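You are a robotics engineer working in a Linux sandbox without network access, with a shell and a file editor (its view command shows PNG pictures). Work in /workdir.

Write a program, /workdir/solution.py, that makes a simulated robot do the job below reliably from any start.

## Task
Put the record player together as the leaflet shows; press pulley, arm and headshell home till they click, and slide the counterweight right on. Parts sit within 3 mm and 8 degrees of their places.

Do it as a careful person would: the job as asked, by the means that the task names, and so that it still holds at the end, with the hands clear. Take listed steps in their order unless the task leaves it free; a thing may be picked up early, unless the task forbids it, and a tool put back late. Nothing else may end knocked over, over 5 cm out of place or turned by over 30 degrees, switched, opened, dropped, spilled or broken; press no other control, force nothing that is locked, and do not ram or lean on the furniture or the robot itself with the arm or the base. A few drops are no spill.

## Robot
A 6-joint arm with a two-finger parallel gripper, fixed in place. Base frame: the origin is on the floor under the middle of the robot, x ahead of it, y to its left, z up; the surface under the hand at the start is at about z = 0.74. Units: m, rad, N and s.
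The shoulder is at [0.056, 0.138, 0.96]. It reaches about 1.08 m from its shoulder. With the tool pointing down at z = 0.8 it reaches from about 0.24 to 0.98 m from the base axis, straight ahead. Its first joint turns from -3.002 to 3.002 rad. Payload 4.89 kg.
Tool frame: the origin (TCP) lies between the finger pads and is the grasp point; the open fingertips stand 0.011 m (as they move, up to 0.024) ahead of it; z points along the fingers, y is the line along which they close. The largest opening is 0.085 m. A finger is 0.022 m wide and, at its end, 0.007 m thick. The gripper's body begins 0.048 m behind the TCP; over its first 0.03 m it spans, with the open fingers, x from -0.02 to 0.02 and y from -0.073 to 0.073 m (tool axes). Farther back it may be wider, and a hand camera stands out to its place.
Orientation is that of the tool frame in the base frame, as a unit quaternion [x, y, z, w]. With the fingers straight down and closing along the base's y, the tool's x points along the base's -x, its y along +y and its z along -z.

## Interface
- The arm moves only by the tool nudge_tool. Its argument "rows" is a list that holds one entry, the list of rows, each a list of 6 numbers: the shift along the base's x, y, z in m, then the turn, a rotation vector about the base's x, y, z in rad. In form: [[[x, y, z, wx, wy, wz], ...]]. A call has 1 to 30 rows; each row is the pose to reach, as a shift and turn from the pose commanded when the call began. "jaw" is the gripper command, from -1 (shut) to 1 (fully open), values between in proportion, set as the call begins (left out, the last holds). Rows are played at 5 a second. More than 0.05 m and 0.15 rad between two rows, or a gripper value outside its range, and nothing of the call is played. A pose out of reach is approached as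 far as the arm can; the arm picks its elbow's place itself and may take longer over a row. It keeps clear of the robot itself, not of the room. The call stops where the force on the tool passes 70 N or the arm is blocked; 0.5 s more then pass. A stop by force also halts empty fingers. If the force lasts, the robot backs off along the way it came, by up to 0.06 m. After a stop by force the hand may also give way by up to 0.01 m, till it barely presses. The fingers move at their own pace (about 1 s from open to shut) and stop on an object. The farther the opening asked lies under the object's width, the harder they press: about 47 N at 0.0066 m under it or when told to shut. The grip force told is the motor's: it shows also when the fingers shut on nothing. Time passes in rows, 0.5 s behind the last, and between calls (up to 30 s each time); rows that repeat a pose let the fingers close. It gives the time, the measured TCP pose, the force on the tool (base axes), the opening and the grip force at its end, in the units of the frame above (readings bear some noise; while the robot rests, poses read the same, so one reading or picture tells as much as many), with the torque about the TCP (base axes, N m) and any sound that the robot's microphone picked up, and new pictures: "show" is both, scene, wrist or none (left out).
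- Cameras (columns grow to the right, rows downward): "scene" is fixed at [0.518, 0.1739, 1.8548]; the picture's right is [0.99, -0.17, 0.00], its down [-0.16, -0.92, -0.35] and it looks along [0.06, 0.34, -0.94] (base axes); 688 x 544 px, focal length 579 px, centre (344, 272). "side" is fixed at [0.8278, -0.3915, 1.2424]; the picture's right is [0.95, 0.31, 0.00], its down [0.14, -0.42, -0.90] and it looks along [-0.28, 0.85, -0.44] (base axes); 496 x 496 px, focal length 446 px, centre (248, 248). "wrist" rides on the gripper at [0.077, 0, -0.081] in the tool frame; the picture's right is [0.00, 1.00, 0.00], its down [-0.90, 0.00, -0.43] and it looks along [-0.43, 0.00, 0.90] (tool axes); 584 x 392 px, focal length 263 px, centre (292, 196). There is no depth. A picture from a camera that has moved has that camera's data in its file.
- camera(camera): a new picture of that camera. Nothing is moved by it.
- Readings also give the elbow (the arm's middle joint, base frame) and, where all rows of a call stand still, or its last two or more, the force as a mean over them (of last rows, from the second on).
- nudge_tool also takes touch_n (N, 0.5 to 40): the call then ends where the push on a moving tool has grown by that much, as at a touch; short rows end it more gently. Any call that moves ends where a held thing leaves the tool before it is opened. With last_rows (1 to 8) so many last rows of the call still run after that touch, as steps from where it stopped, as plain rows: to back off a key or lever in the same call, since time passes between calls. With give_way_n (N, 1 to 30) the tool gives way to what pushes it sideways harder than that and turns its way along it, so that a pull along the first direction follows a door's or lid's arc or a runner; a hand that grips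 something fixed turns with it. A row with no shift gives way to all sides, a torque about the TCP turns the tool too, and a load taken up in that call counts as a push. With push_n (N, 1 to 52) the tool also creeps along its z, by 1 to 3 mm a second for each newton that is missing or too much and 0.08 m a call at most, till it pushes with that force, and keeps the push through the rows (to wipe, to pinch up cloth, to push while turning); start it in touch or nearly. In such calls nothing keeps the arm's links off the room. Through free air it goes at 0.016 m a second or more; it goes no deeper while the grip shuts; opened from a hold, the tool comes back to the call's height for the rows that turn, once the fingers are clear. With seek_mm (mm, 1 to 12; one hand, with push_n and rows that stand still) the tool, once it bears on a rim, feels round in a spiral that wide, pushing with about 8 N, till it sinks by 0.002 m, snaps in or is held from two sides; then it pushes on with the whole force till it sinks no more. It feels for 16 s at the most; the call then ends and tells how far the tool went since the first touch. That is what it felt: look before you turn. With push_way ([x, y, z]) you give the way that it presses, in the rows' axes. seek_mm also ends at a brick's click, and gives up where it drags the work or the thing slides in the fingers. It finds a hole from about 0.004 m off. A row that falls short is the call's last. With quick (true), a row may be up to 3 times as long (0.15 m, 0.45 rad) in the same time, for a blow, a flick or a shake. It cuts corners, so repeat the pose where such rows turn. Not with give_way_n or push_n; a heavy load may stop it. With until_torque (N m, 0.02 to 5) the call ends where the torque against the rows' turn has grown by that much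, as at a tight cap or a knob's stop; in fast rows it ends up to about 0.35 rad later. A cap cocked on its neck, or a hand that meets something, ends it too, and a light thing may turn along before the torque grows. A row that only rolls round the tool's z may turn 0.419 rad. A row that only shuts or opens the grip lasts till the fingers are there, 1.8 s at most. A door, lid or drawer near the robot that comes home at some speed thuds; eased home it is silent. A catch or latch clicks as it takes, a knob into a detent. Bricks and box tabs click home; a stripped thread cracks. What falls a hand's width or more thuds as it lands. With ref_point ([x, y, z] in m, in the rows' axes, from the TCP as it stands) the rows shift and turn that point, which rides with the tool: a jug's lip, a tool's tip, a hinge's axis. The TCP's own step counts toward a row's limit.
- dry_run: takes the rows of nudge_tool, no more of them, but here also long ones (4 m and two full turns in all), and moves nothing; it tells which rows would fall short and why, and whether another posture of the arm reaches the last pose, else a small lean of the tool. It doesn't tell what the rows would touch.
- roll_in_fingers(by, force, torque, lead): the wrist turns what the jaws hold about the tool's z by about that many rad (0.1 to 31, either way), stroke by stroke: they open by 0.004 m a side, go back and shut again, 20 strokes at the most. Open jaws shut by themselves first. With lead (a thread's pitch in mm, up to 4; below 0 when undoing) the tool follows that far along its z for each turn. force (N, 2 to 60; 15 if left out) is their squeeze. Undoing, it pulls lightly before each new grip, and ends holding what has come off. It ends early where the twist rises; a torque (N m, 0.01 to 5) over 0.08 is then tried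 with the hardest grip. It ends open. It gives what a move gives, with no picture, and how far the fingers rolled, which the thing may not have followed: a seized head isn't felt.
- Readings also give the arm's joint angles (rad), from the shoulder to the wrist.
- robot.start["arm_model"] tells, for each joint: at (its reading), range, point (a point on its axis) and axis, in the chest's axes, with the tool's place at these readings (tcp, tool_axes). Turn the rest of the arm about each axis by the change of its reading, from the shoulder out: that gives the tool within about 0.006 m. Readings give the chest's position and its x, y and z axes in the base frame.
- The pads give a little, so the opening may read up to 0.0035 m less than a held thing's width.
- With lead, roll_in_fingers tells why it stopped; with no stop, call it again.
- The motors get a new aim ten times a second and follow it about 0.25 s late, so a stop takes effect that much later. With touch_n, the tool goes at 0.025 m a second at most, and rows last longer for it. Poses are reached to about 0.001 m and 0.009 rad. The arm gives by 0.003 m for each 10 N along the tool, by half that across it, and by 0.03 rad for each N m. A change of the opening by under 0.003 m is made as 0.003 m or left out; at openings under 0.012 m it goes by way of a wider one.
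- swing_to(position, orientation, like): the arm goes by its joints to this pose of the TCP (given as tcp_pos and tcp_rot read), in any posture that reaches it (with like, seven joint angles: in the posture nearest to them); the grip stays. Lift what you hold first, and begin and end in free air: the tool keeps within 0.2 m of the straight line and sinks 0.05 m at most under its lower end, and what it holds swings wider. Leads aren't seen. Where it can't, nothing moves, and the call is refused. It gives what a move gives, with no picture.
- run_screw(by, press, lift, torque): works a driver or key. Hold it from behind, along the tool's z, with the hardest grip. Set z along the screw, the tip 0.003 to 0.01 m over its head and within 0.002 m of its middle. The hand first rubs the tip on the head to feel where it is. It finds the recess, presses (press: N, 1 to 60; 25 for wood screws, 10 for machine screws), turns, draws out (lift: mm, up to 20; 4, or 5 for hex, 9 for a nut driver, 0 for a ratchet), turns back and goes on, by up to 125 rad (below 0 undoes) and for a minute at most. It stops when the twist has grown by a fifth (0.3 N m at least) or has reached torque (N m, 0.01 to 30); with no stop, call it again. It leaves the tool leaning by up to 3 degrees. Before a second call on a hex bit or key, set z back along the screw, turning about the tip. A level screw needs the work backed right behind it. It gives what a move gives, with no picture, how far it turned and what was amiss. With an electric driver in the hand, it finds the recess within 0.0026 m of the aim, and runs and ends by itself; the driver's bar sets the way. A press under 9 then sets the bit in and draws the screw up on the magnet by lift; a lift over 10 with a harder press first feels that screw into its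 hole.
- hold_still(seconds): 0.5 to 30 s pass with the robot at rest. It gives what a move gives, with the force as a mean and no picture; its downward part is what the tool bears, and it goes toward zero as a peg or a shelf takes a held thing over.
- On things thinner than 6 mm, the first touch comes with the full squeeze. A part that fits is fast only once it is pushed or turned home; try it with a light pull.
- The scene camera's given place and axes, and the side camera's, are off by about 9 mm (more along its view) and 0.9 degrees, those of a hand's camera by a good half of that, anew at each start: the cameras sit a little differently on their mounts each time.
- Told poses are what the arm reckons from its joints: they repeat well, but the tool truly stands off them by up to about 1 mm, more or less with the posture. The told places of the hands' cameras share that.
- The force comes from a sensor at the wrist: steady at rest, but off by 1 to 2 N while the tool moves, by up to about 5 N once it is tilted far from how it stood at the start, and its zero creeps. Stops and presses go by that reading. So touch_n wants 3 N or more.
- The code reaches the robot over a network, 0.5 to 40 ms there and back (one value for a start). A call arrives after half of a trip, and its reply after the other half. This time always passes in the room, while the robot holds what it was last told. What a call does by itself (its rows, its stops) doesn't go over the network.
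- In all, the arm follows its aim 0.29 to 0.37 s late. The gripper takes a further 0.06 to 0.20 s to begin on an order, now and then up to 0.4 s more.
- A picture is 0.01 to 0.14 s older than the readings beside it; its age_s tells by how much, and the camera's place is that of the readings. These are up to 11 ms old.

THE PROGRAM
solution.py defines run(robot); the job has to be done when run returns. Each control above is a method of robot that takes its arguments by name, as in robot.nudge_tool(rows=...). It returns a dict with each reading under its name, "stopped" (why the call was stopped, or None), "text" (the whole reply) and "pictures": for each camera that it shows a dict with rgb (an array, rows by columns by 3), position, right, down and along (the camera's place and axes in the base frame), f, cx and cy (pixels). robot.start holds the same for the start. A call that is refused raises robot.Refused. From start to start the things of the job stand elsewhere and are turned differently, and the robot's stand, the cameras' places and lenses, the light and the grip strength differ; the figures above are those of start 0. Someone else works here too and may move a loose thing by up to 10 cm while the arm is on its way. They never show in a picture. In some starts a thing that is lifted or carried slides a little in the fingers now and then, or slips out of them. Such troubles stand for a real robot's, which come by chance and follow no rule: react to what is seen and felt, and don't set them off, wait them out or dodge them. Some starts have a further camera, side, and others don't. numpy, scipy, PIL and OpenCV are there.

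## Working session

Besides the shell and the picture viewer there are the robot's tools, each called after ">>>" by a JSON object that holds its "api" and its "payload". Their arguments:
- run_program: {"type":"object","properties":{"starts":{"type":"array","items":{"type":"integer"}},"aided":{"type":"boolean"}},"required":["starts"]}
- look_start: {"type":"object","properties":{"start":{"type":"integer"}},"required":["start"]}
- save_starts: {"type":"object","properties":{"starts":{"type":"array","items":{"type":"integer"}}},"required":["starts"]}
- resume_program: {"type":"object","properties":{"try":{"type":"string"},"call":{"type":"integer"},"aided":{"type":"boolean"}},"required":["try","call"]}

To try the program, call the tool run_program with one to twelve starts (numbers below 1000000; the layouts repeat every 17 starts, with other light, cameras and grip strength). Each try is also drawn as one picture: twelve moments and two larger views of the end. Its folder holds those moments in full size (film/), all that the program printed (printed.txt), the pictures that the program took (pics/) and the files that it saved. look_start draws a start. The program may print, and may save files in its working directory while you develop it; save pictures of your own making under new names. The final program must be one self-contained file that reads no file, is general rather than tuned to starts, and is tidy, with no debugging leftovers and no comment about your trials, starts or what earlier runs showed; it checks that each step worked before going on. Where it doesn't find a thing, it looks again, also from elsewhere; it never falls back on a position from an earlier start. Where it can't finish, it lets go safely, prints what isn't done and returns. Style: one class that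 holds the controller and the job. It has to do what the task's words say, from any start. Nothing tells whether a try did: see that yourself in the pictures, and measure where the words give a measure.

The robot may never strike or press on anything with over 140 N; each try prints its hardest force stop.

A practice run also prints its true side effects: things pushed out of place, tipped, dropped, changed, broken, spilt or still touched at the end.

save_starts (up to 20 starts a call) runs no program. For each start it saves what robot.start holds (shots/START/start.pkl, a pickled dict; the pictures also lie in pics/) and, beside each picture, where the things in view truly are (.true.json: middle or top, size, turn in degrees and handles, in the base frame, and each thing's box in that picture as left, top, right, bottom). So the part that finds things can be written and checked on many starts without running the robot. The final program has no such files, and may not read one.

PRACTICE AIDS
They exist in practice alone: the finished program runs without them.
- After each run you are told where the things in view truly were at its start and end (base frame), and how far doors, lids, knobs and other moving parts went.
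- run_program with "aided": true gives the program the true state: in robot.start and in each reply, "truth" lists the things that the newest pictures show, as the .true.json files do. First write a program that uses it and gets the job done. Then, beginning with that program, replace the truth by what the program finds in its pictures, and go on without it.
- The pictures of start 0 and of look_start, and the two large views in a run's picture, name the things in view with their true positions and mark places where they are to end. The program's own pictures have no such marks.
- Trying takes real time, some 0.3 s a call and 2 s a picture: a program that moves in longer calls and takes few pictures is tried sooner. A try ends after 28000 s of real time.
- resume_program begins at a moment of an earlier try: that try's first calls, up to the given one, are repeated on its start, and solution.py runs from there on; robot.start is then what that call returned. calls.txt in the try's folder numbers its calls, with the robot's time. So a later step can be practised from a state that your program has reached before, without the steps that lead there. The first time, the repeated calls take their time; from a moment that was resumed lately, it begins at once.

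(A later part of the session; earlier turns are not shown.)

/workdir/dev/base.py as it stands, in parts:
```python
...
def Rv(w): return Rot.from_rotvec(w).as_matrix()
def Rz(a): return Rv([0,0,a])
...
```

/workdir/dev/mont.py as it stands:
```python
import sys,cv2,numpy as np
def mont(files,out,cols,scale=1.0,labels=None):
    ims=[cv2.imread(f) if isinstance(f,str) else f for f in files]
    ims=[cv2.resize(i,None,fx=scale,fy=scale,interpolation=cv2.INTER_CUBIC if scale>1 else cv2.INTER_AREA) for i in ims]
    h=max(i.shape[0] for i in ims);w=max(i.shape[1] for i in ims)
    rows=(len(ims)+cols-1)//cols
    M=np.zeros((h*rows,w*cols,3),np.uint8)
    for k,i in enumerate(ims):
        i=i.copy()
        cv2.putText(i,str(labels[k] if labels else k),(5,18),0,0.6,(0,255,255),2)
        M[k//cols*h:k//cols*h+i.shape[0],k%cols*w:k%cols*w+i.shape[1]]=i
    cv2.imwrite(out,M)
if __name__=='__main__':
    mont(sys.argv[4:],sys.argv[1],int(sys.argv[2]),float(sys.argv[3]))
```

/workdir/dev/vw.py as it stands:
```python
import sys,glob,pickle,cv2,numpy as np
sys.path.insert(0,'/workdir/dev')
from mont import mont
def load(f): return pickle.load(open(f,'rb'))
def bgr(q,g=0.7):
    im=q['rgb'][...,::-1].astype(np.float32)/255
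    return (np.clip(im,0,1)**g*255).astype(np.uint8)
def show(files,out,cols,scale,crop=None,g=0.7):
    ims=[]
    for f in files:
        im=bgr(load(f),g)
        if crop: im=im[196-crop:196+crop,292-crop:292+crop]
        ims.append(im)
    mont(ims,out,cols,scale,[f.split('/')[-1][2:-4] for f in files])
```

View /workdir/dev/a.png

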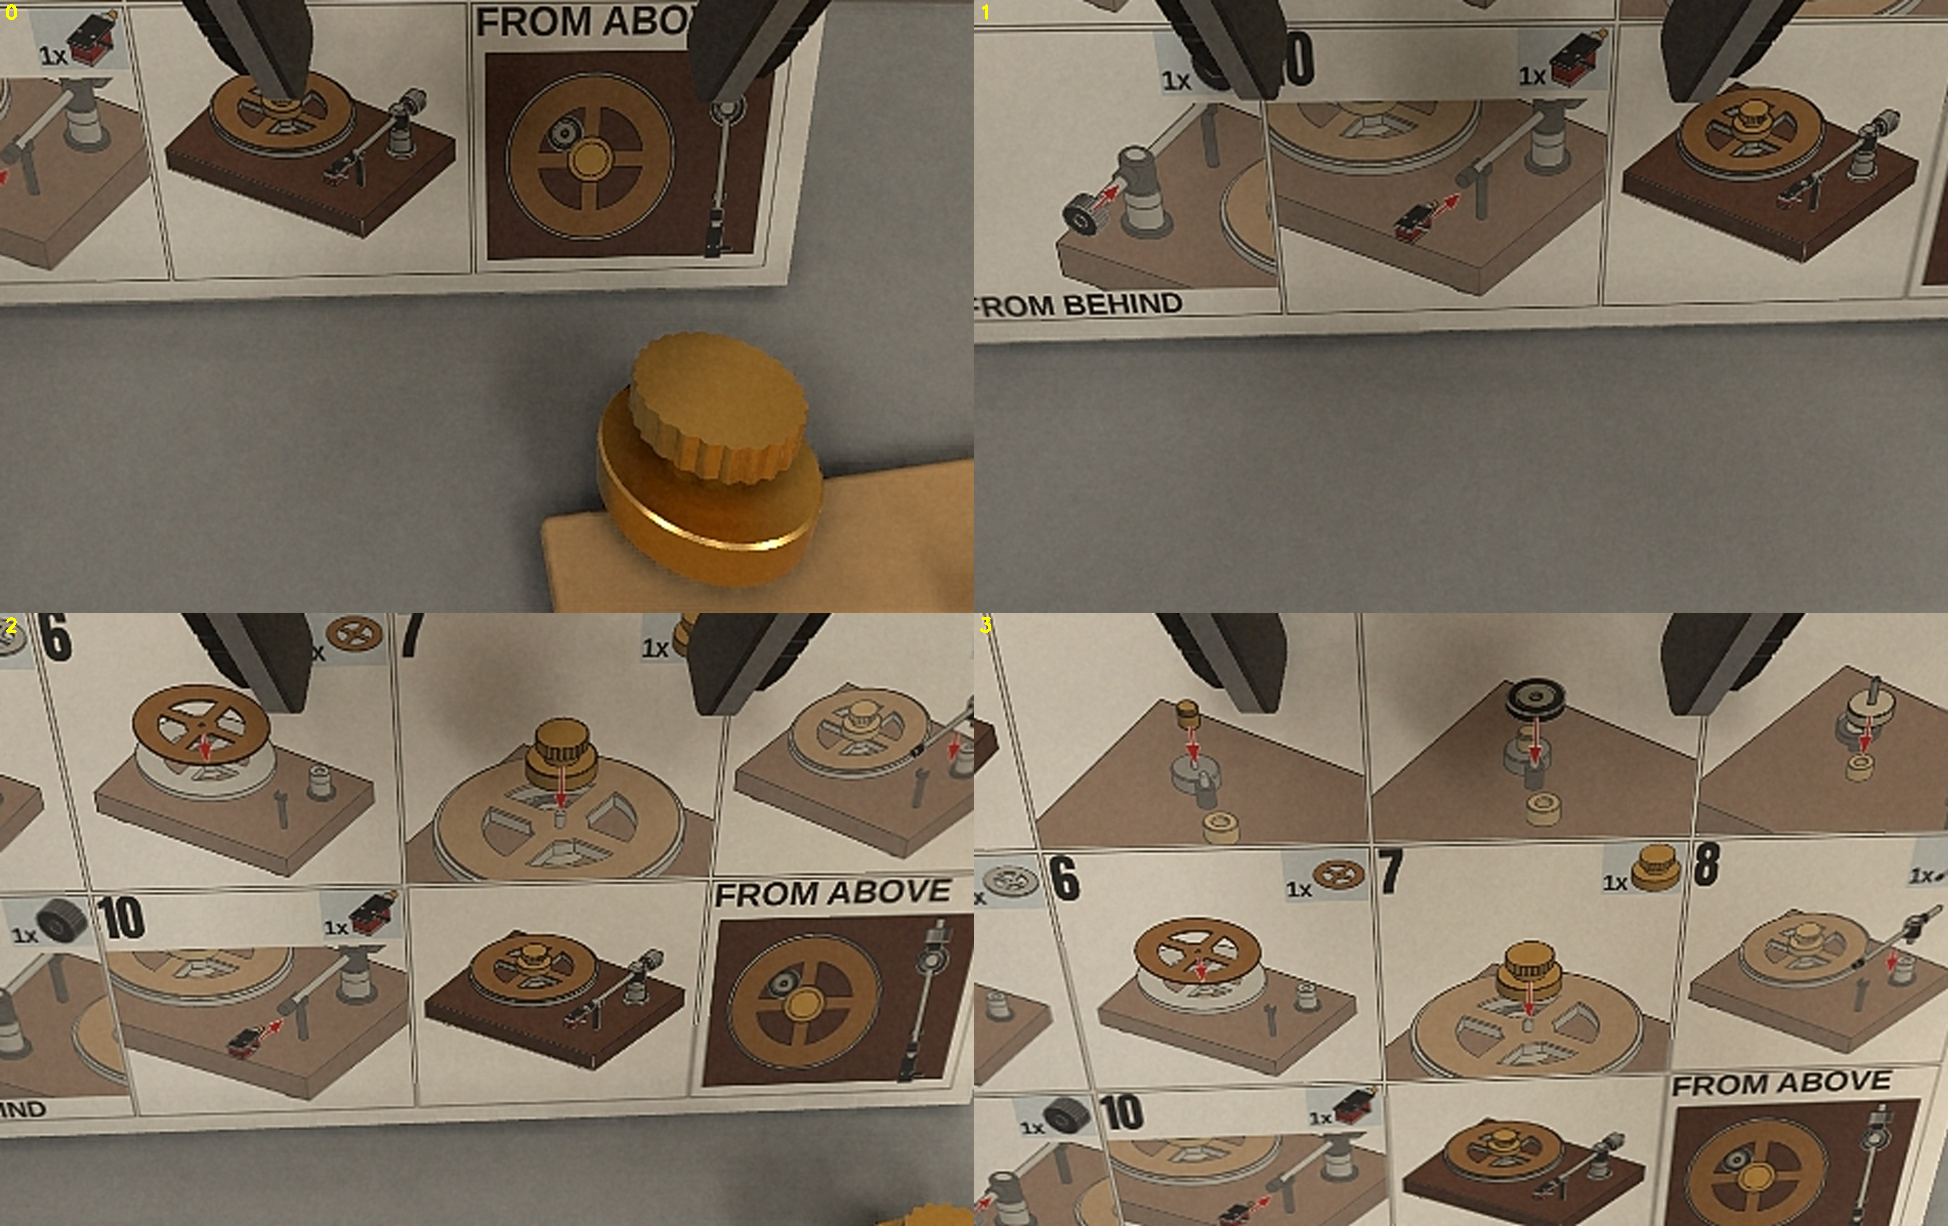

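```bash
cd /workdir; head -3 runs/005_start12/printed.txt; python3 - <<'E'
import sys; sys.path.insert(0,'/workdir/dev')
from vw import *
F=sorted(glob.glob('runs/005_start12/v_*.pkl'))
print([f[-18:] for f in F])
show([F[i] for i in (0,1,3,5,6,7,8,9,10)],'dev/a.png',3,2.9,100)
show([F[i] for i in (11,12,14,15,16,17,18)],'dev/b.png',4,3,80)
E
```

```text
[-0.4856 -0.1166  1.9295  1.8156  1.5716 -0.4836] [-0.487, -0.117, 0.0, 1.929, 1.815, 1.571, -0.483]
motor [-0.0001  0.0001  0.0001] [-0.0001  0.0001  0.0001] [ 0.004  -0.0049 -0.0006]
motor [ 0.0002  0.0002 -0.    ] [ 0.0002  0.0002 -0.0001] [-0.0037  0.0016 -0.0052]
['12/v_000_motor.pkl', '12/v_001_motor.pkl', '12/v_002_motor.pkl', '12/v_003_motor.pkl', '12/v_004_motor.pkl', '2/v_005_pillar.pkl', '2/v_006_pillar.pkl', '2/v_007_pillar.pkl', 't12/v_008_rest.pkl', 't12/v_009_rest.pkl', 't12/v_010_rest.pkl', '2/v_011_armend.pkl', '2/v_012_armend.pkl', '/v_013_armrear.pkl', 't12/v_014_head.pkl', 't12/v_015_head.pkl', 't12/v_016_head.pkl', 'rt12/v_017_hub.pkl', '2/v_018_pulley.pkl', '/v_019_platter.pkl']
```

View /workdir/dev/a.png

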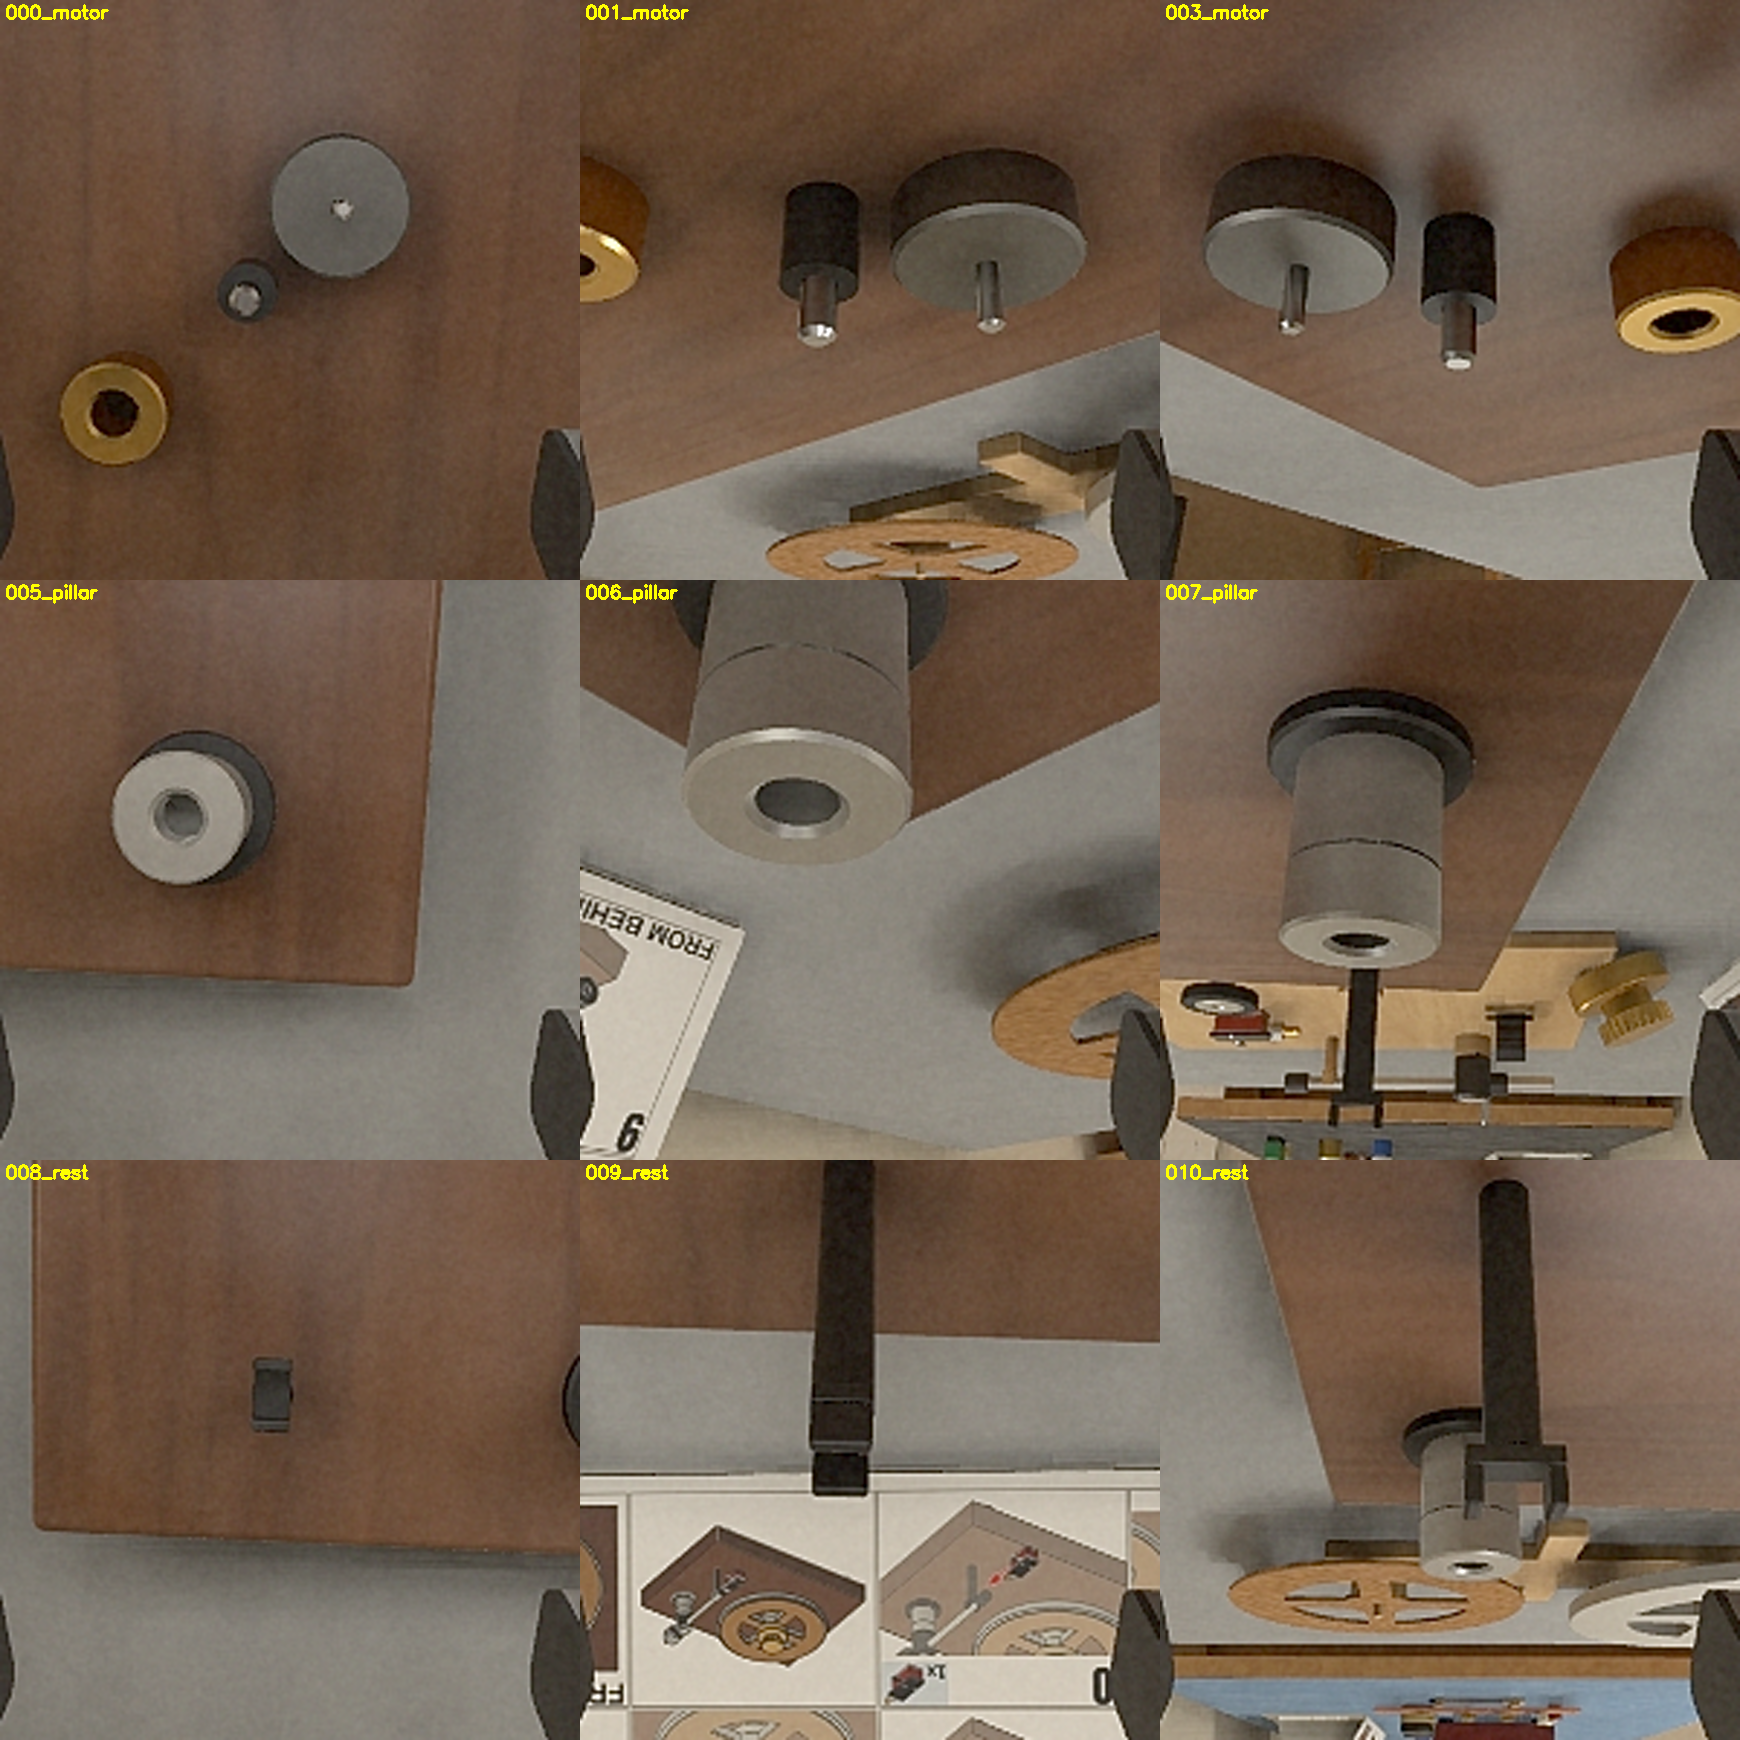

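View /workdir/dev/b.png

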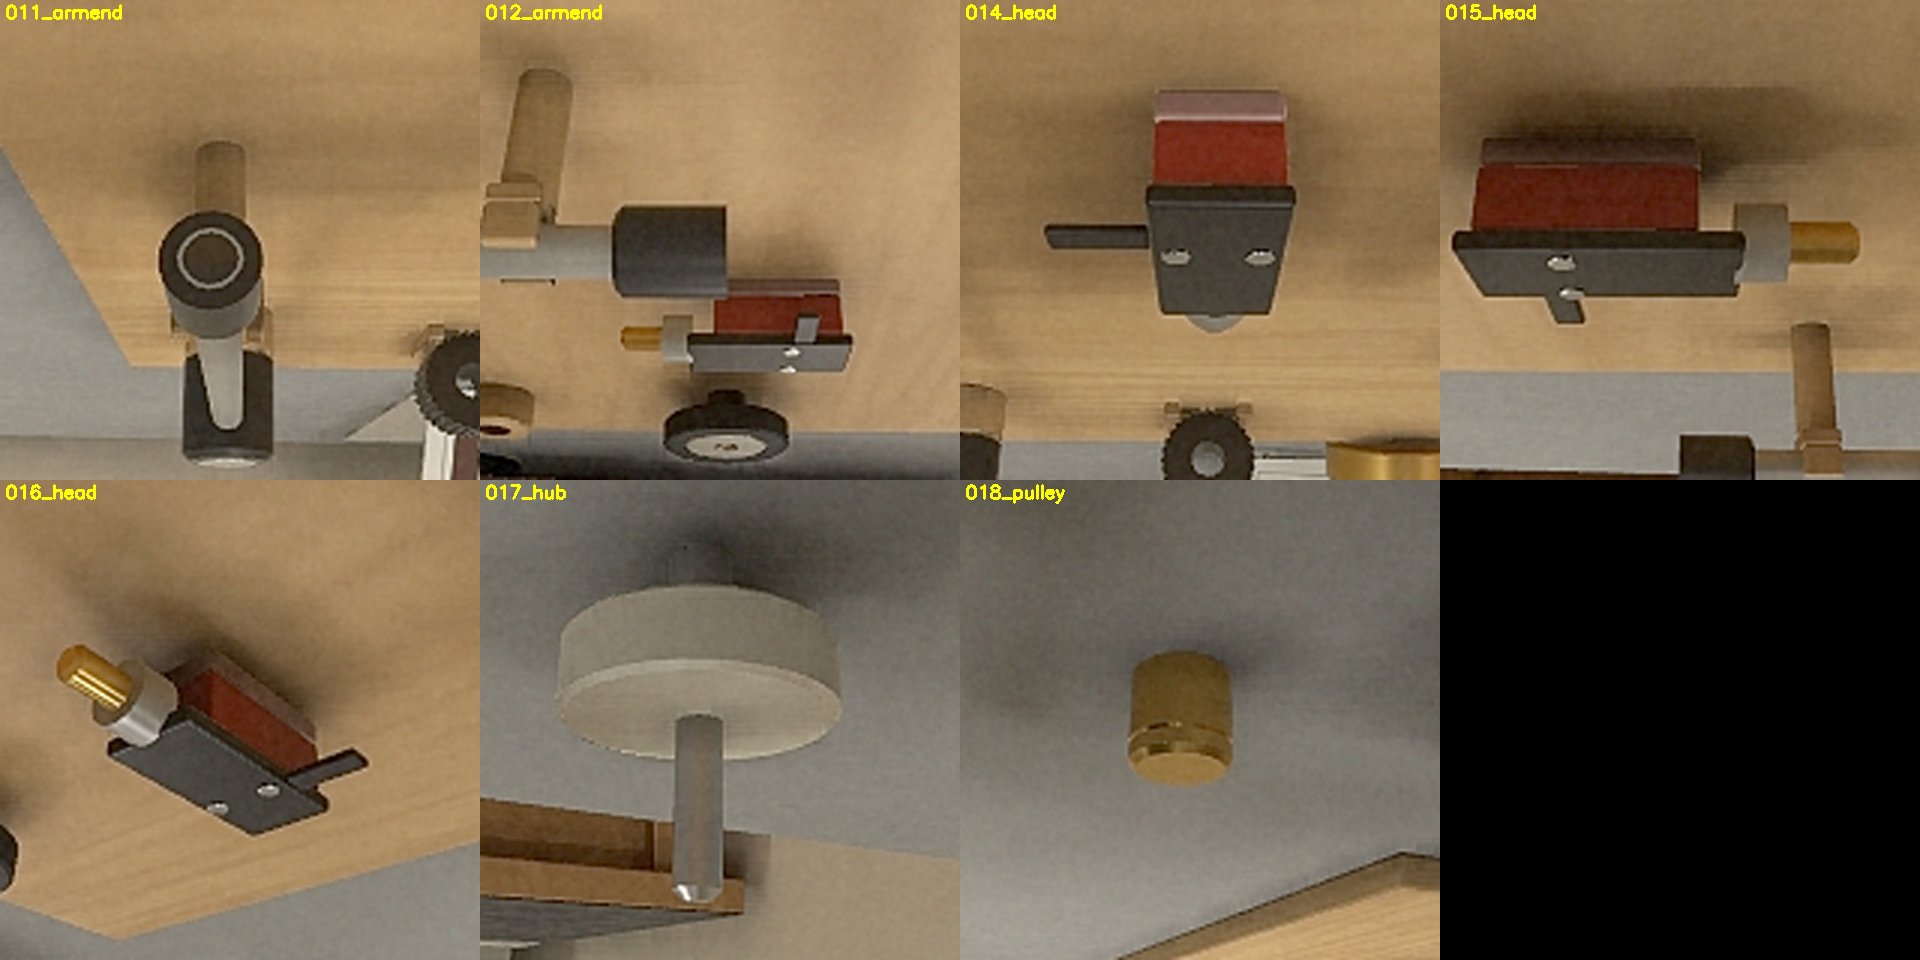

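```bash
cd /workdir
cat > dev/fit0.py <<'E'
import numpy as np, cv2, pickle, glob
from scipy.spatial.transform import Rotation as Rot
from scipy.optimize import least_squares
from base import Rv,Rz,Rx,Ry,logR
np.set_printoptions(precision=3,suppress=True,linewidth=170)
# primitives in mm: ('c',a,b,r) cylinder; ('o',c,axis,r) circle mark; ('b',lo,hi) box; ('l',a,b) line
def basis(u):
    e=np.cross(u,[0,0,1.]) if abs(u[2])<.9 else np.cross(u,[1.,0,0]); e/=np.linalg.norm(e); return e,np.cross(u,e)
def samples(model,eye,cnt=None,step=1.0):
    X=[];T=[];c2=[]
    def n_(L):
        k=cnt[len(c2)] if cnt else int(np.clip(L/step,3,90)); c2.append(k); return k
    def line(a,b):
        k=n_(np.linalg.norm(b-a)*.8); t=(np.arange(k)+1)/(k+1); X.append(a+t[:,None]*(b-a)); T.append(np.tile((b-a)/np.linalg.norm(b-a),(k,1)))
    def circ(c,u,r,a0=0,a1=2*np.pi):
        e,f=basis(u); k=n_((a1-a0)*r); t=(a0+(np.arange(k)+.5)/k*(a1-a0))[:,None]
        X.append(c+r*(np.cos(t)*e+np.sin(t)*f)); T.append(-np.sin(t)*e+np.cos(t)*f)
    for p in model:
        a,b=np.array(p[1],float),np.array(p[2],float)
        if p[0]=='c':
            u=(b-a)/np.linalg.norm(b-a); r=p[3]; rims=p[4] if len(p)>4 else 'ab'
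            if 'a' in rims: circ(a,u,r)
            if 'b' in rims: circ(b,u,r)
            v=eye-a; v=v-u*(v@u); d=np.linalg.norm(v); v/=d; c=min(r/d,1); w=np.cross(u,v)*np.sqrt(1-c*c)
            for s in(1,-1): line(a+r*(c*v+s*w),b+r*(c*v+s*w))
        elif p[0]=='o': circ(a,b,*p[3:])
        elif p[0]=='l': line(a,b)
        elif p[0]=='b':
            for k in range(3):
                for i in(0,1):
                    for j in(0,1):
                        s=a.copy(); s[(k+1)%3]=(a,b)[i][(k+1)%3]; s[(k+2)%3]=(a,b)[j][(k+2)%3]; e=s.copy(); e[k]=b[k]; line(s,e)
    return np.vstack(X),np.vstack(T),c2
def hidden(model,X,eye,eps=0.08):
    D=eye-X; D/=np.linalg.norm(D,axis=1)[:,None]; H=np.zeros(len(X),bool)
    for p in model:
        a,b=np.array(p[1],float),np.array(p[2],float)
        with np.errstate(all='ignore'):
            if p[0]=='c':
                L=np.linalg.norm(b-a);u=(b-a)/L; o=X-a; ou=o@u; du=D@u; op=o-ou[:,None]*u; dp=D-du[:,None]*u
                A=(dp*dp).sum(1)+1e-12; Bq=(op*dp).sum(1); s=np.sqrt(Bq*Bq-A*((op*op).sum(1)-(p[3]-eps)**2))
                t1,t2=(eps-ou)/du,(L-eps-ou)/du
                H|=np.maximum(np.maximum((-Bq-s)/A,np.minimum(t1,t2)),0)<np.minimum((-Bq+s)/A,np.maximum(t1,t2))
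            elif p[0]=='b':
                t1,t2=(a+eps-X)/D,(b-eps-X)/D
                H|=np.maximum(np.minimum(t1,t2).max(1),0)<np.maximum(t1,t2).min(1)
    return H
def prep(f):
    q=pickle.load(open(f,'rb')) if isinstance(f,str) else f
    q['C']=np.array([q['right'],q['down'],q['along']]).T; q['C']=Rot.from_matrix(q['C']).as_matrix(); q['pos']=np.array(q['position'])*1000
    q['im']=cv2.GaussianBlur(q['rgb'].astype(np.float32),(0,0),0.6); q['name']=f if isinstance(f,str) else ''
    return q
def campose(q,cal):
    return q['pos']+q['C']@cal[:3], q['C']@Rv(np.array(cal[3:6])/100)
def proj(q,cal,W):
    p,C=campose(q,cal); Y=(W-p)@C; u=Y[:,:2]/Y[:,2:]
    if len(cal)>6: u=u*(1+cal[6]/100)*(1+cal[7]/100*(u*u).sum(1,keepdims=True))
    return u*q['f']+[q['cx']-.5,q['cy']-.5]
FM=np.zeros((392,584),np.uint8)
cv2.fillPoly(FM,[np.array([(0,310),(110,295),(165,235),(200,235),(205,280),(175,365),(410,365),(368,280),(372,235),(410,235),(470,295),(584,310),(584,392),(0,392)])],1)
def match(q,u,n,L,thr=3):
    s=np.arange(-L-1,L+1.01,0.25); t=np.c_[-n[:,1],n[:,0]]; P=0
    for k in(-1,0,1):
        m=(u[:,None]+s[None,:,None]*n[:,None]+k*t[:,None]).astype(np.float32)
        P=P+cv2.remap(q['im'],m[...,0],m[...,1],cv2.INTER_CUBIC)/3
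    g=np.linalg.norm(P[:,4:]-P[:,:-4],axis=2); s=s[2:-2]
    pk=np.zeros_like(g,bool); pk[:,1:-1]=(g[:,1:-1]>=g[:,:-2])&(g[:,1:-1]>g[:,2:])&(g[:,1:-1]>thr)
    sc=np.where(pk,np.sqrt(g)*np.exp(-.5*(s/L*1.3)**2),0); i=sc.argmax(1).clip(1,len(s)-2); r=np.arange(len(u))
    a,b,c=g[r,i-1],g[r,i],g[r,i+1]; off=.5*(a-c)/np.minimum(a-2*b+c,-1e-6)*.25
    return s[i]+off.clip(-.2,.2),np.where(sc.max(1)>0,np.minimum(b/15,1),0)
def fit(build,par,free,views,cal,freecal=(),Ls=(6,4,3,2,1.5,1.5),mask=True,step=1.0,sig=None):
    """build(par,q)->(model,R,t)"""
    par=dict(par); cal=np.array(cal,float); freecal=list(freecal); par0=dict(par)
    def unpack(x):
        p=dict(par); p.update(zip(free,x)); c=cal.copy(); c[freecal]=x[len(free):]; return p,c
    for L in Ls:
        obs=[]
        for q in views:
            m,R,t=build(par,q); eye=(campose(q,cal)[0]-t)@R
            X,T,cnt=samples(m,eye,step=step); u=proj(q,cal,X@R.T+t); d=proj(q,cal,(X+.1*T)@R.T+t)-u
            ln=np.linalg.norm(d,axis=1); n=np.c_[-d[:,1],d[:,0]]/ln[:,None]
            ok=~hidden(m,X,eye)&(u>4).all(1)&(u<[580,388]).all(1)&(((X@R.T+t-q['pos'])@q['C'][:,2])>20)
            if mask: ok[ok]&=FM[u[ok,1].astype(int),u[ok,0].astype(int)]==0
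            if ok.sum()<3: continue
            o,w=match(q,u[ok],n[ok],L); obs.append((q,cnt,ok,n[ok],(u[ok]*n[ok]).sum(1)+o,w))
        def res(x,split=False):
            p,c=unpack(x); out=[]
            for q,cnt,ok,n,tg,w in obs:
                m,R,t=build(p,q); X,T,_=samples(m,(campose(q,c)[0]-t)@R,cnt)
                out.append(((proj(q,c,X[ok]@R.T+t)*n).sum(1)-tg)*w)
            if split: return out
            return np.concatenate(out+[[(p[k]-par0[k])*0.03 for k in free]])
        x=np.r_[[par[k] for k in free],cal[freecal]]
        r=least_squares(res,x,loss='cauchy',f_scale=max(.25,L/6),max_nfev=6,diff_step=None); par,cal=unpack(r.x)
    print('med res',np.array([np.median(abs(o[w>.5]/w[w>.5])) for o,(*_,w) in zip(res(r.x,True),obs)]))
    print({k:round(float(par[k]),2) for k in free}, cal if freecal else '')
    return par,cal
def draw(build,par,views,cal,out,cols=3,size=600):
    from mont import mont
    ims=[]
    for q in views:
        m,R,t=build(par,q); eye=(campose(q,cal)[0]-t)@R; X,T,_=samples(m,eye,step=.8); X=X[~hidden(m,X,eye)]
        W=X@R.T+t; u=proj(q,cal,W[(W-q['pos'])@q['C'][:,2]>20]); u=u[(u>0).all(1)&(u<[584,392]).all(1)]
        if len(u)==0: continue
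        c=(u.min(0)+u.max(0))/2; h=(u.max(0)-u.min(0)).max()/2+8; k=size/2/h
        im=((q['rgb'][...,::-1]/255.)**.6*255).astype(np.uint8)
        im=cv2.warpAffine(im,np.array([[k,0,size/2-k*c[0]],[0,k,size/2-k*c[1]]]),(size,size),flags=cv2.INTER_CUBIC)
        for a in (u-c)*k+size/2: cv2.circle(im,(int(a[0]*8),int(a[1]*8)),8,(0,255,0),-1,cv2.LINE_AA,3)
        ims.append(im)
    mont(ims,out,cols)
def pose(p): return Rv(np.radians([p.get('rx',0),p.get('ry',0),0]))@Rz(np.radians(p.get('yaw',0)))@p.get('R0',np.eye(3)),np.array([p['x'],p['y'],p['z']])
def cz(x,y,z0,z1,r,*a): return ('c',(x,y,z0),(x,y,z1),r,*a)
def cy(x,z,y0,y1,r,*a): return ('c',(x,y0,z),(x,y1,z),r,*a)
Z=np.array([0,0,1.]);Y=np.array([0,1.,0])
A=[prep(f) for f in sorted(glob.glob('/workdir/runs/003_start12/v_*.pkl'))]
Bv=[prep(f) for f in sorted(glob.glob('/workdir/runs/005_start12/v_*.pkl'))]
def tri(obs,cal):
    M=np.zeros((3,3));v=np.zeros(3)
    for q,u in obs:
        p,C=campose(q,cal); d=C@np.r_[(np.array(u)-[291.5,195.5])/q['f'],1]; d/=np.linalg.norm(d); P=np.eye(3)-np.outer(d,d); M+=P; v+=P@p
    return np.linalg.solve(M,v)
E
cat > dev/g1.py <<'E'
from fit0 import *
# hand-picked points for a first calibration
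s=1.15
def pa(x,y,i): return (A[3+i],((x-672*i)/s,y/s))
def pb(x,y,k,i): return (Bv[i],((x-580*(k%3))/2.9+192,(y-580*(k//3))/2.9+96))
pts={'bear':[pa(333,179,0),pa(1054,213,1),pa(1627,212,2),pb(113,413,0,0),pb(1683,321,2,3)],
'mshaft':[pa(408,111,0),pa(1135,257,1),pa(1586,120,2),pb(343,210,0,0),pb(991,324,1,1),pb(1290,327,2,3)],
'post':[pa(379,138,0),pa(1108,241,1),pa(1601,160,2),pb(244,299,0,0),pb(817,336,1,1),pb(1457,362,2,3)],
'pillar':[pa(397,382,0),pa(1857,233,2),pb(181,817,3,5),pb(798,803,4,6),pb(1360,941,5,7)],
'c1':[pa(175,3,0),pa(1164,4,1)],'c2':[pa(503,18,0),pa(1218,293,1),pa(1456,276,2)],'c3':[pa(766,152,1),pa(1781,401,2),pb(35,1528,6,8)],'c4':[pa(888,389,1),pa(1917,177,2),pb(412,987,3,5)],
'fork':[pb(272,1394,6,8),pb(840,1466,7,9),pb(1516,1512,8,10)]}
def res(c):
    o=[]
    for k,v in pts.items():
        X=tri(v,c)
        for q,u in v: o+=list(proj(q,c,X[None])[0]-u)
    return np.array(o)
r=least_squares(res,np.zeros(6),loss='soft_l1');print(r.x,np.abs(r.fun).mean())
for k,v in pts.items(): print(k,(tri(v,r.x)-[585,-48,740])@Rz(np.radians(-2)))
E
cd dev; python3 g1.py
```

```text
[ 2.692  1.095 -8.099  0.843 -0.474 -0.107] 5.155395289047334
bear [-39.576  -0.931  58.596]
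mshaft [-87.242  48.825  67.207]
post [-68.827  28.862  70.867]
pillar [108.671  53.597  84.879]
c1 [-154.279 -112.92    43.397]
c2 [-67.658  10.839 214.916]
c3 [ 154.047 -114.755   45.043]
c4 [155.53  111.965  43.586]
fork [107.944 -46.63  104.89 ]
```

```bash
cd /workdir/dev; sed -i "s/'c1':\[pa(175,3,0),pa(1164,4,1)\],'c2':\[pa(503,18,0),pa(1218,293,1),pa(1456,276,2)\]/'c1':[pa(175,3,0),pa(1164,4,1),pa(1456,276,2)],'c2':[pa(503,18,0),pa(1218,293,1)]/" g1.py; python3 g1.py
```

```text
[ 3.621  1.103 -8.227  0.898 -0.833 -0.455] 0.5868140408128468
bear [-39.508  -0.938  58.37 ]
mshaft [-87.444  48.749  67.107]
post [-68.919  28.876  70.771]
pillar [108.669  54.028  84.73 ]
c1 [-154.215 -113.723   42.683]
c2 [-153.726  114.358   41.041]
c3 [ 154.551 -114.598   44.782]
c4 [155.199 112.369  43.558]
fork [107.637 -46.235 104.837]
```

```bash
cd /workdir/dev; cat > g2.py <<'E'
from fit0 import *
def plinth(p,q):
    h=p['h']
    m=[('b',(-p['a'],-p['b'],p['h0']),(p['a'],p['b'],h)),
       cz(p['bx'],p['by'],h,p['bh'],p['br']),('o',(p['bx'],p['by'],p['bh']),Z,p['bi']),
       cz(p['mx'],p['my'],h,p['mh'],p['mr']),cz(p['mx'],p['my'],p['mh'],p['sh'],p['sr']),
       cz(p['ix'],p['iy'],h,p['ih'],p['ir']),cz(p['ix'],p['iy'],p['ih'],p['ih2'],p['ir2']),
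       cz(p['px'],p['py'],h,p['ph0'],p['pr0']),cz(p['px'],p['py'],p['ph0'],p['ph'],p['pr']),('o',(p['px'],p['py'],p['ph']),Z,p['pi']),
       cz(p['fx'],p['fy'],h,p['fh'],p['fr'],'a'),('b',(p['fx']-p['fw'],p['fy']-4,p['fh']),(p['fx']+p['fw'],p['fy']+4,p['fh1'])),
       ('b',(p['fx']-p['fw'],p['fy']-4,p['fh1']),(p['fx']-p['fi'],p['fy']+4,p['fh2'])),('b',(p['fx']+p['fi'],p['fy']-4,p['fh1']),(p['fx']+p['fw'],p['fy']+4,p['fh2']))]
    return (m,*pose(p))
par=dict(x=585,y=-48,z=740,yaw=-2,a=155,b=115,h0=10,h=44,bx=-40,by=0,bh=57,br=11,bi=5,mx=-87.5,my=48.5,mh=55,mr=15,sh=67,sr=2,ix=-69,iy=29,ih=61,ir=6,ih2=71,ir2=3,px=108.5,py=54,ph0=48,pr0=18,ph=85,pr=13,pi=6,fx=108,fy=-46,fh=95,fr=4,fw=7,fi=5,fh1=97,fh2=106)
cal=[3.6,1.1,-8.2,.9,-.83,-.45,0,0]
V=A[3:6]+Bv[:11]
free=[k for k in par if k not in('z','a','b')]
par,cal=fit(plinth,par,free,V,cal,range(8),Ls=(8,5,4,3,2,1.5),step=1.5)
pickle.dump((par,cal),open('pl.pkl','wb'))
def sub(p,q):
    m,R,t=plinth(p,q); n=q['name']
    return (m[1:7] if 'motor' in n else m[7:10] if 'pillar' in n else m[10:] if 'rest' in n else m),R,t
draw(sub,par,[A[3],Bv[0],Bv[3],Bv[6],Bv[7],Bv[10]],cal,'a.png')
E
time python3 g2.py
```

```text
med res [0.224 0.407 0.473 0.272 0.592 0.48  0.325 0.368 0.217 0.229 0.497 0.345 0.378 0.482]
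{'x': 585.6, 'y': -48.83, 'yaw': -2.21, 'h0': 40.82, 'h': 42.77, 'bx': -40.33, 'by': 0.12, 'bh': 58.48, 'br': 11.76, 'bi': 5.18, 'mx': -88.9, 'my': 48.98, 'mh': 56.52, 'mr': 15.01, 'sh': 67.05, 'sr': 1.45, 'ix': -69.7, 'iy': 29.54, 'ih': 60.99, 'ir': 6.44, 'ih2': 70.14, 'ir2': 2.78, 'px': 107.77, 'py': 55.03, 'ph0': 49.53, 'pr0': 19.9, 'ph': 84.22, 'pr': 13.94, 'pi': 5.15, 'fx': 107.54, 'fy': -45.13, 'fh': 98.38, 'fr': 4.37, 'fw': 7.35, 'fi': 4.91, 'fh1': 98.28, 'fh2': 104.7} [ 3.169  1.162 -5.857  0.977 -0.415 -0.464 -0.503 -0.204]
real	0m43.030s
user	0m45.805s
sys	0m0.168s
```

View /workdir/dev/a.png

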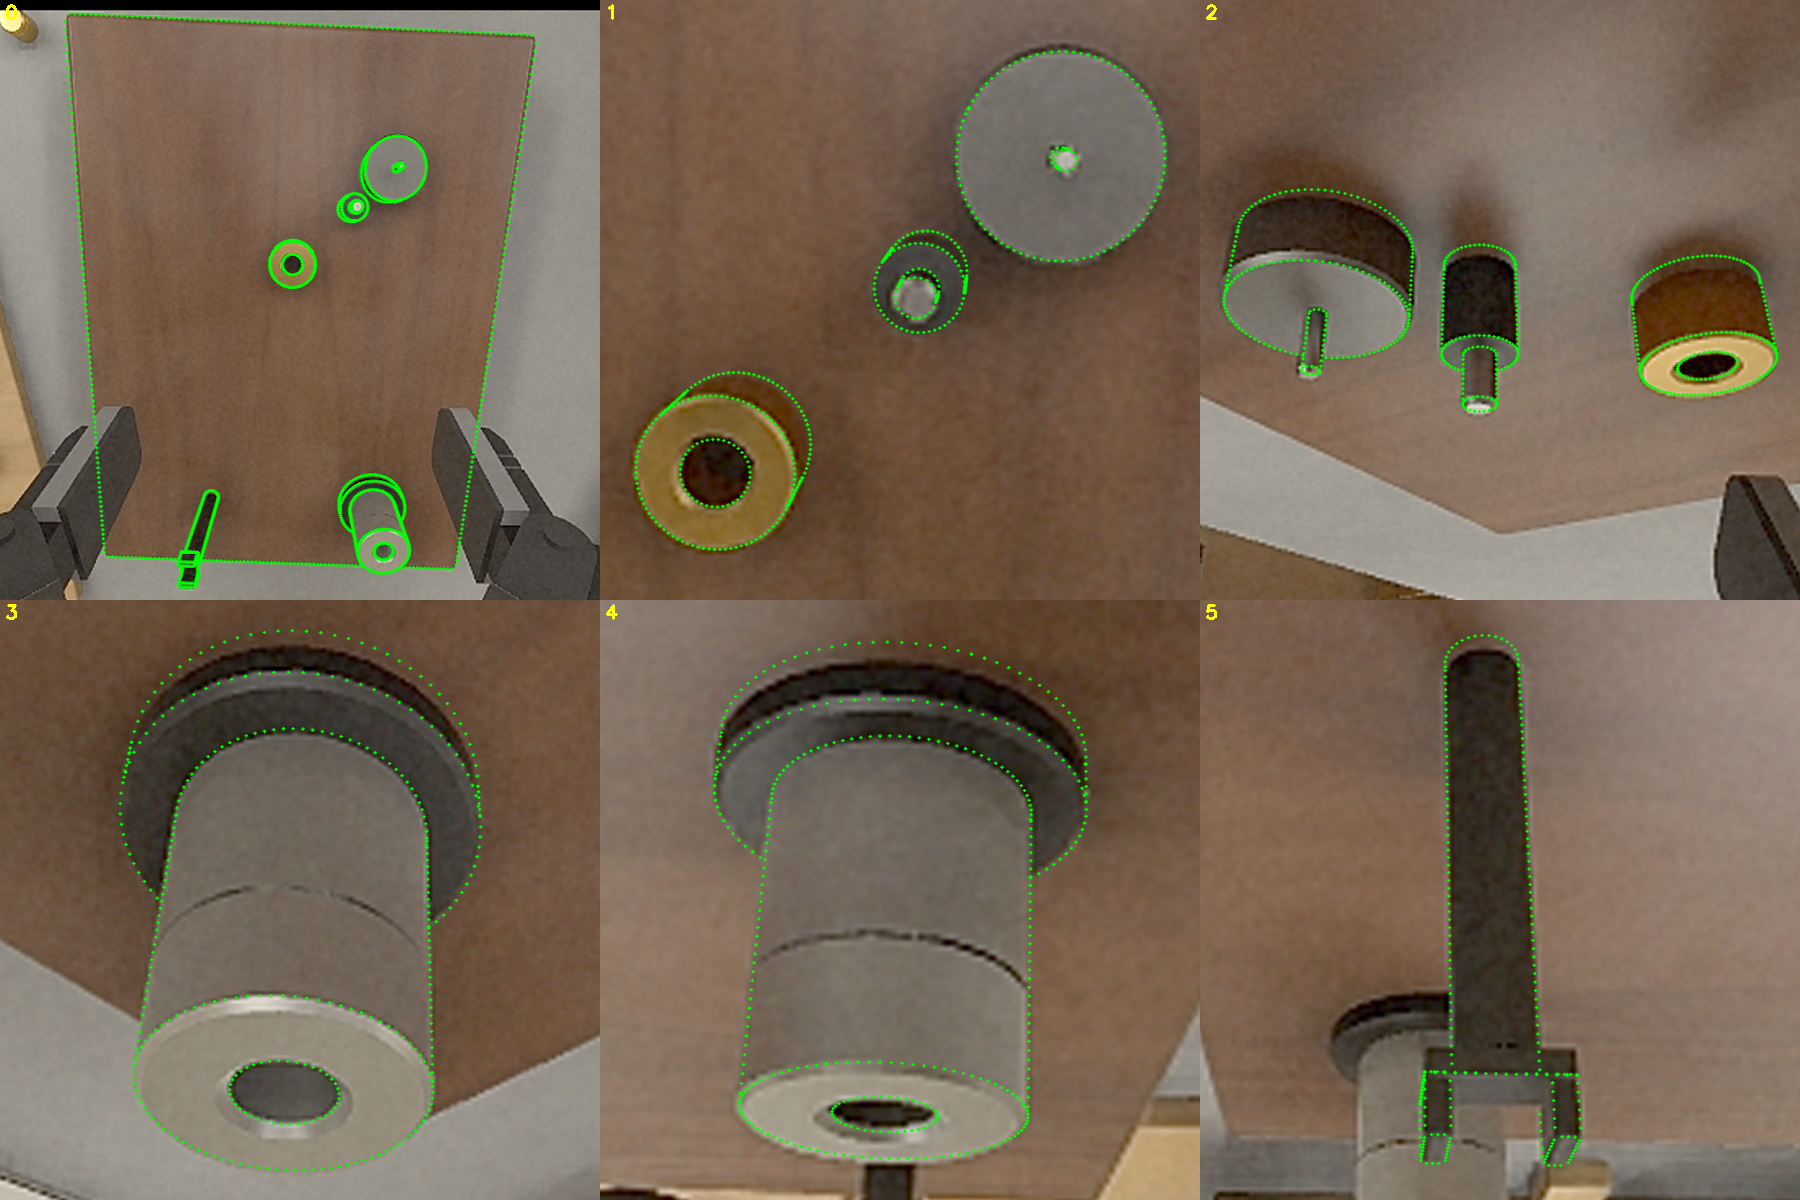

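```bash
cd /workdir/dev; python3 - <<'E'
s=open('fit0.py').read()
s=s.replace("return q['pos']+q['C']@cal[:3], q['C']","return q['pos']+q.get('off',0)+q['C']@cal[:3], q['C']")
s=s.replace("""        x=np.r_[[par[k] for k in free],cal[freecal]]
        r=least_squares(res,x,loss='cauchy',f_scale=max(.25,L/6),max_nfev=6,diff_step=None); par,cal=unpack(r.x)
""","""        x=np.r_[[par[k] for k in free],cal[freecal]]
        for it in range(2):
            r0=res(x); J=np.array([(res(x+1e-3*e)-r0)/1e-3 for e in np.eye(len(x))]).T
            nv=len(obs) if sig else 0; Jo=np.zeros((len(r0),3*nv)); lens=np.cumsum([0]+[len(o[3]) for o in obs])
            for k in range(3 if sig else 0):
                for o in obs: o[0]['off']=o[0].get('off',np.zeros(3))+1e-3*np.eye(3)[k]
                d=(res(x)-r0)/1e-3
                for i,o in enumerate(obs): o[0]['off']=o[0]['off']-1e-3*np.eye(3)[k]; Jo[lens[i]:lens[i+1],3*i+k]=d[lens[i]:lens[i+1]]
            J=np.c_[J,Jo]; dx=np.zeros(J.shape[1]); P=np.r_[np.full(len(x),1e-3),np.full(3*nv,1/(sig or 1)**2)]
            cur=np.r_[np.zeros(len(x)),np.ravel([o[0]['off'] for o in obs]) if sig else []]
            for _ in range(8):
                w_=1/(1+((r0+J@dx)/max(.25,L/6))**2); dx=-np.linalg.solve(J.T@(w_[:,None]*J)+np.diag(P),J.T@(w_*r0)+P*cur)
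            x=x+dx[:len(x)]
            for i in range(nv): obs[i][0]['off']=obs[i][0]['off']+dx[len(x)+3*i:][:3]
            break
        par,cal=unpack(x)
""").replace("res(r.x,True)","res(x,True)")
open('fit0.py','w').write(s)
s=open('g2.py').read()
s=s.replace("(p['a'],p['b'],h))","(p['a'],p['b'],p['he']))").replace("h0=10,h=44","h0=12,h=45,he=43.5").replace("fh=95","fh=95.5").replace("fh1=97","fh1=98")
s=s.replace("('z','a','b')","('z','a','b','h0','he')").replace("Ls=(8,5,4,3,2,1.5),step=1.5)","Ls=(8,5,4,3,2,2,1.5,1.5,1.5),step=1.2,sig=1.)\nfor q in V: print(q['name'][-14:],q['off'],q['joints'])")
s=s.replace("cal=[3.6,1.1,-8.2,.9,-.83,-.45,0,0]","cal=[3.2,1.1,-5.8,.97,-.41,-.46,0,0]").replace("bx=-40,by=0,bh=57,br=11","bx=-40,by=0,bh=58,br=12").replace("mx=-87.5,my=48.5,mh=55","mx=-88.9,my=49,mh=56").replace("pr0=18","pr0=20").replace("pr=13,pi=6","pr=14,pi=5").replace("py=54","py=55").replace("fy=-46","fy=-45")
open('g2.py','w').write(s)
E
time python3 g2.py
```

```text
med res [0.19  0.199 0.169 0.186 0.219 0.274 0.199 0.244 0.152 0.168 0.322 0.138 0.184 0.271]
{'x': 585.26, 'y': -49.09, 'yaw': -2.3, 'h': 45.45, 'bx': -40.34, 'by': 0.19, 'bh': 58.64, 'br': 11.91, 'bi': 5.19, 'mx': -89.29, 'my': 49.04, 'mh': 55.8, 'mr': 16.0, 'sh': 67.08, 'sr': 1.42, 'ix': -69.77, 'iy': 29.59, 'ih': 61.32, 'ir': 6.47, 'ih2': 70.34, 'ir2': 2.94, 'px': 108.37, 'py': 55.49, 'ph0': 49.42, 'pr0': 20.01, 'ph': 84.66, 'pr': 14.07, 'pi': 5.1, 'fx': 108.41, 'fy': -44.91, 'fh': 96.68, 'fr': 4.37, 'fw': 7.47, 'fi': 4.9, 'fh1': 99.31, 'fh2': 105.5} [ 3.394  1.485 -7.135  1.027 -0.577 -0.505 -0.227 -0.012]
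003_plinth.pkl [-0.349  0.082  0.35 ] [-0.321, 0.29, 0.0, 1.796, 1.892, 1.628, -0.314]
004_plinth.pkl [-0.932 -0.013  0.275] [-0.255, 0.234, 0.0, 1.918, 2.129, 1.768, -1.454]
005_plinth.pkl [-0.562 -0.113  0.235] [-0.419, 0.237, 0.0, 1.88, 1.976, 1.426, 0.768]
_000_motor.pkl [-0.6    0.118  0.206] [-0.265, 0.323, 0.0, 1.922, 1.958, 1.644, -0.253]
_001_motor.pkl [ 0.084  0.188 -0.7  ] [-0.637, 0.185, 0.0, 2.489, 2.768, 0.981, -1.405]
_002_motor.pkl [ 0.113 -0.581 -0.938] [-0.141, 0.333, 0.0, 2.492, 3.321, 1.923, 0.569]
_003_motor.pkl [-0.612 -0.613 -0.191] [-0.073, 0.387, 0.0, 1.99, 2.028, 2.07, 2.215]
_004_motor.pkl [-0.348  0.19  -0.037] [-0.464, 0.375, 0.0, 1.944, 1.775, 1.304, -2.744]
005_pillar.pkl [0.205 0.139 0.447] [-0.15, 0.702, 0.0, 1.251, 1.655, 1.614, -0.148]
006_pillar.pkl [ 0.598  0.338 -0.236] [-0.354, 0.513, 0.0, 1.955, 2.738, 1.025, -1.08]
007_pillar.pkl [0.798 0.846 0.42 ] [0.052, 0.642, 0.0, 1.665, 2.321, 2.271, 1.548]
v_008_rest.pkl [ 0.131 -0.154  0.873] [-0.311, 0.695, 0.0, 1.225, 1.632, 1.66, -0.297]
v_009_rest.pkl [ 0.802 -0.258 -0.011] [-0.44, 0.494, 0.0, 2.032, 3.077, 1.328, -0.372]
v_010_rest.pkl [ 0.672 -0.169  0.824] [-0.555, 0.635, 0.0, 1.496, 1.709, 0.993, -2.253]
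real	0m14.368s
user	0m15.620s
sys	0m0.132s
```

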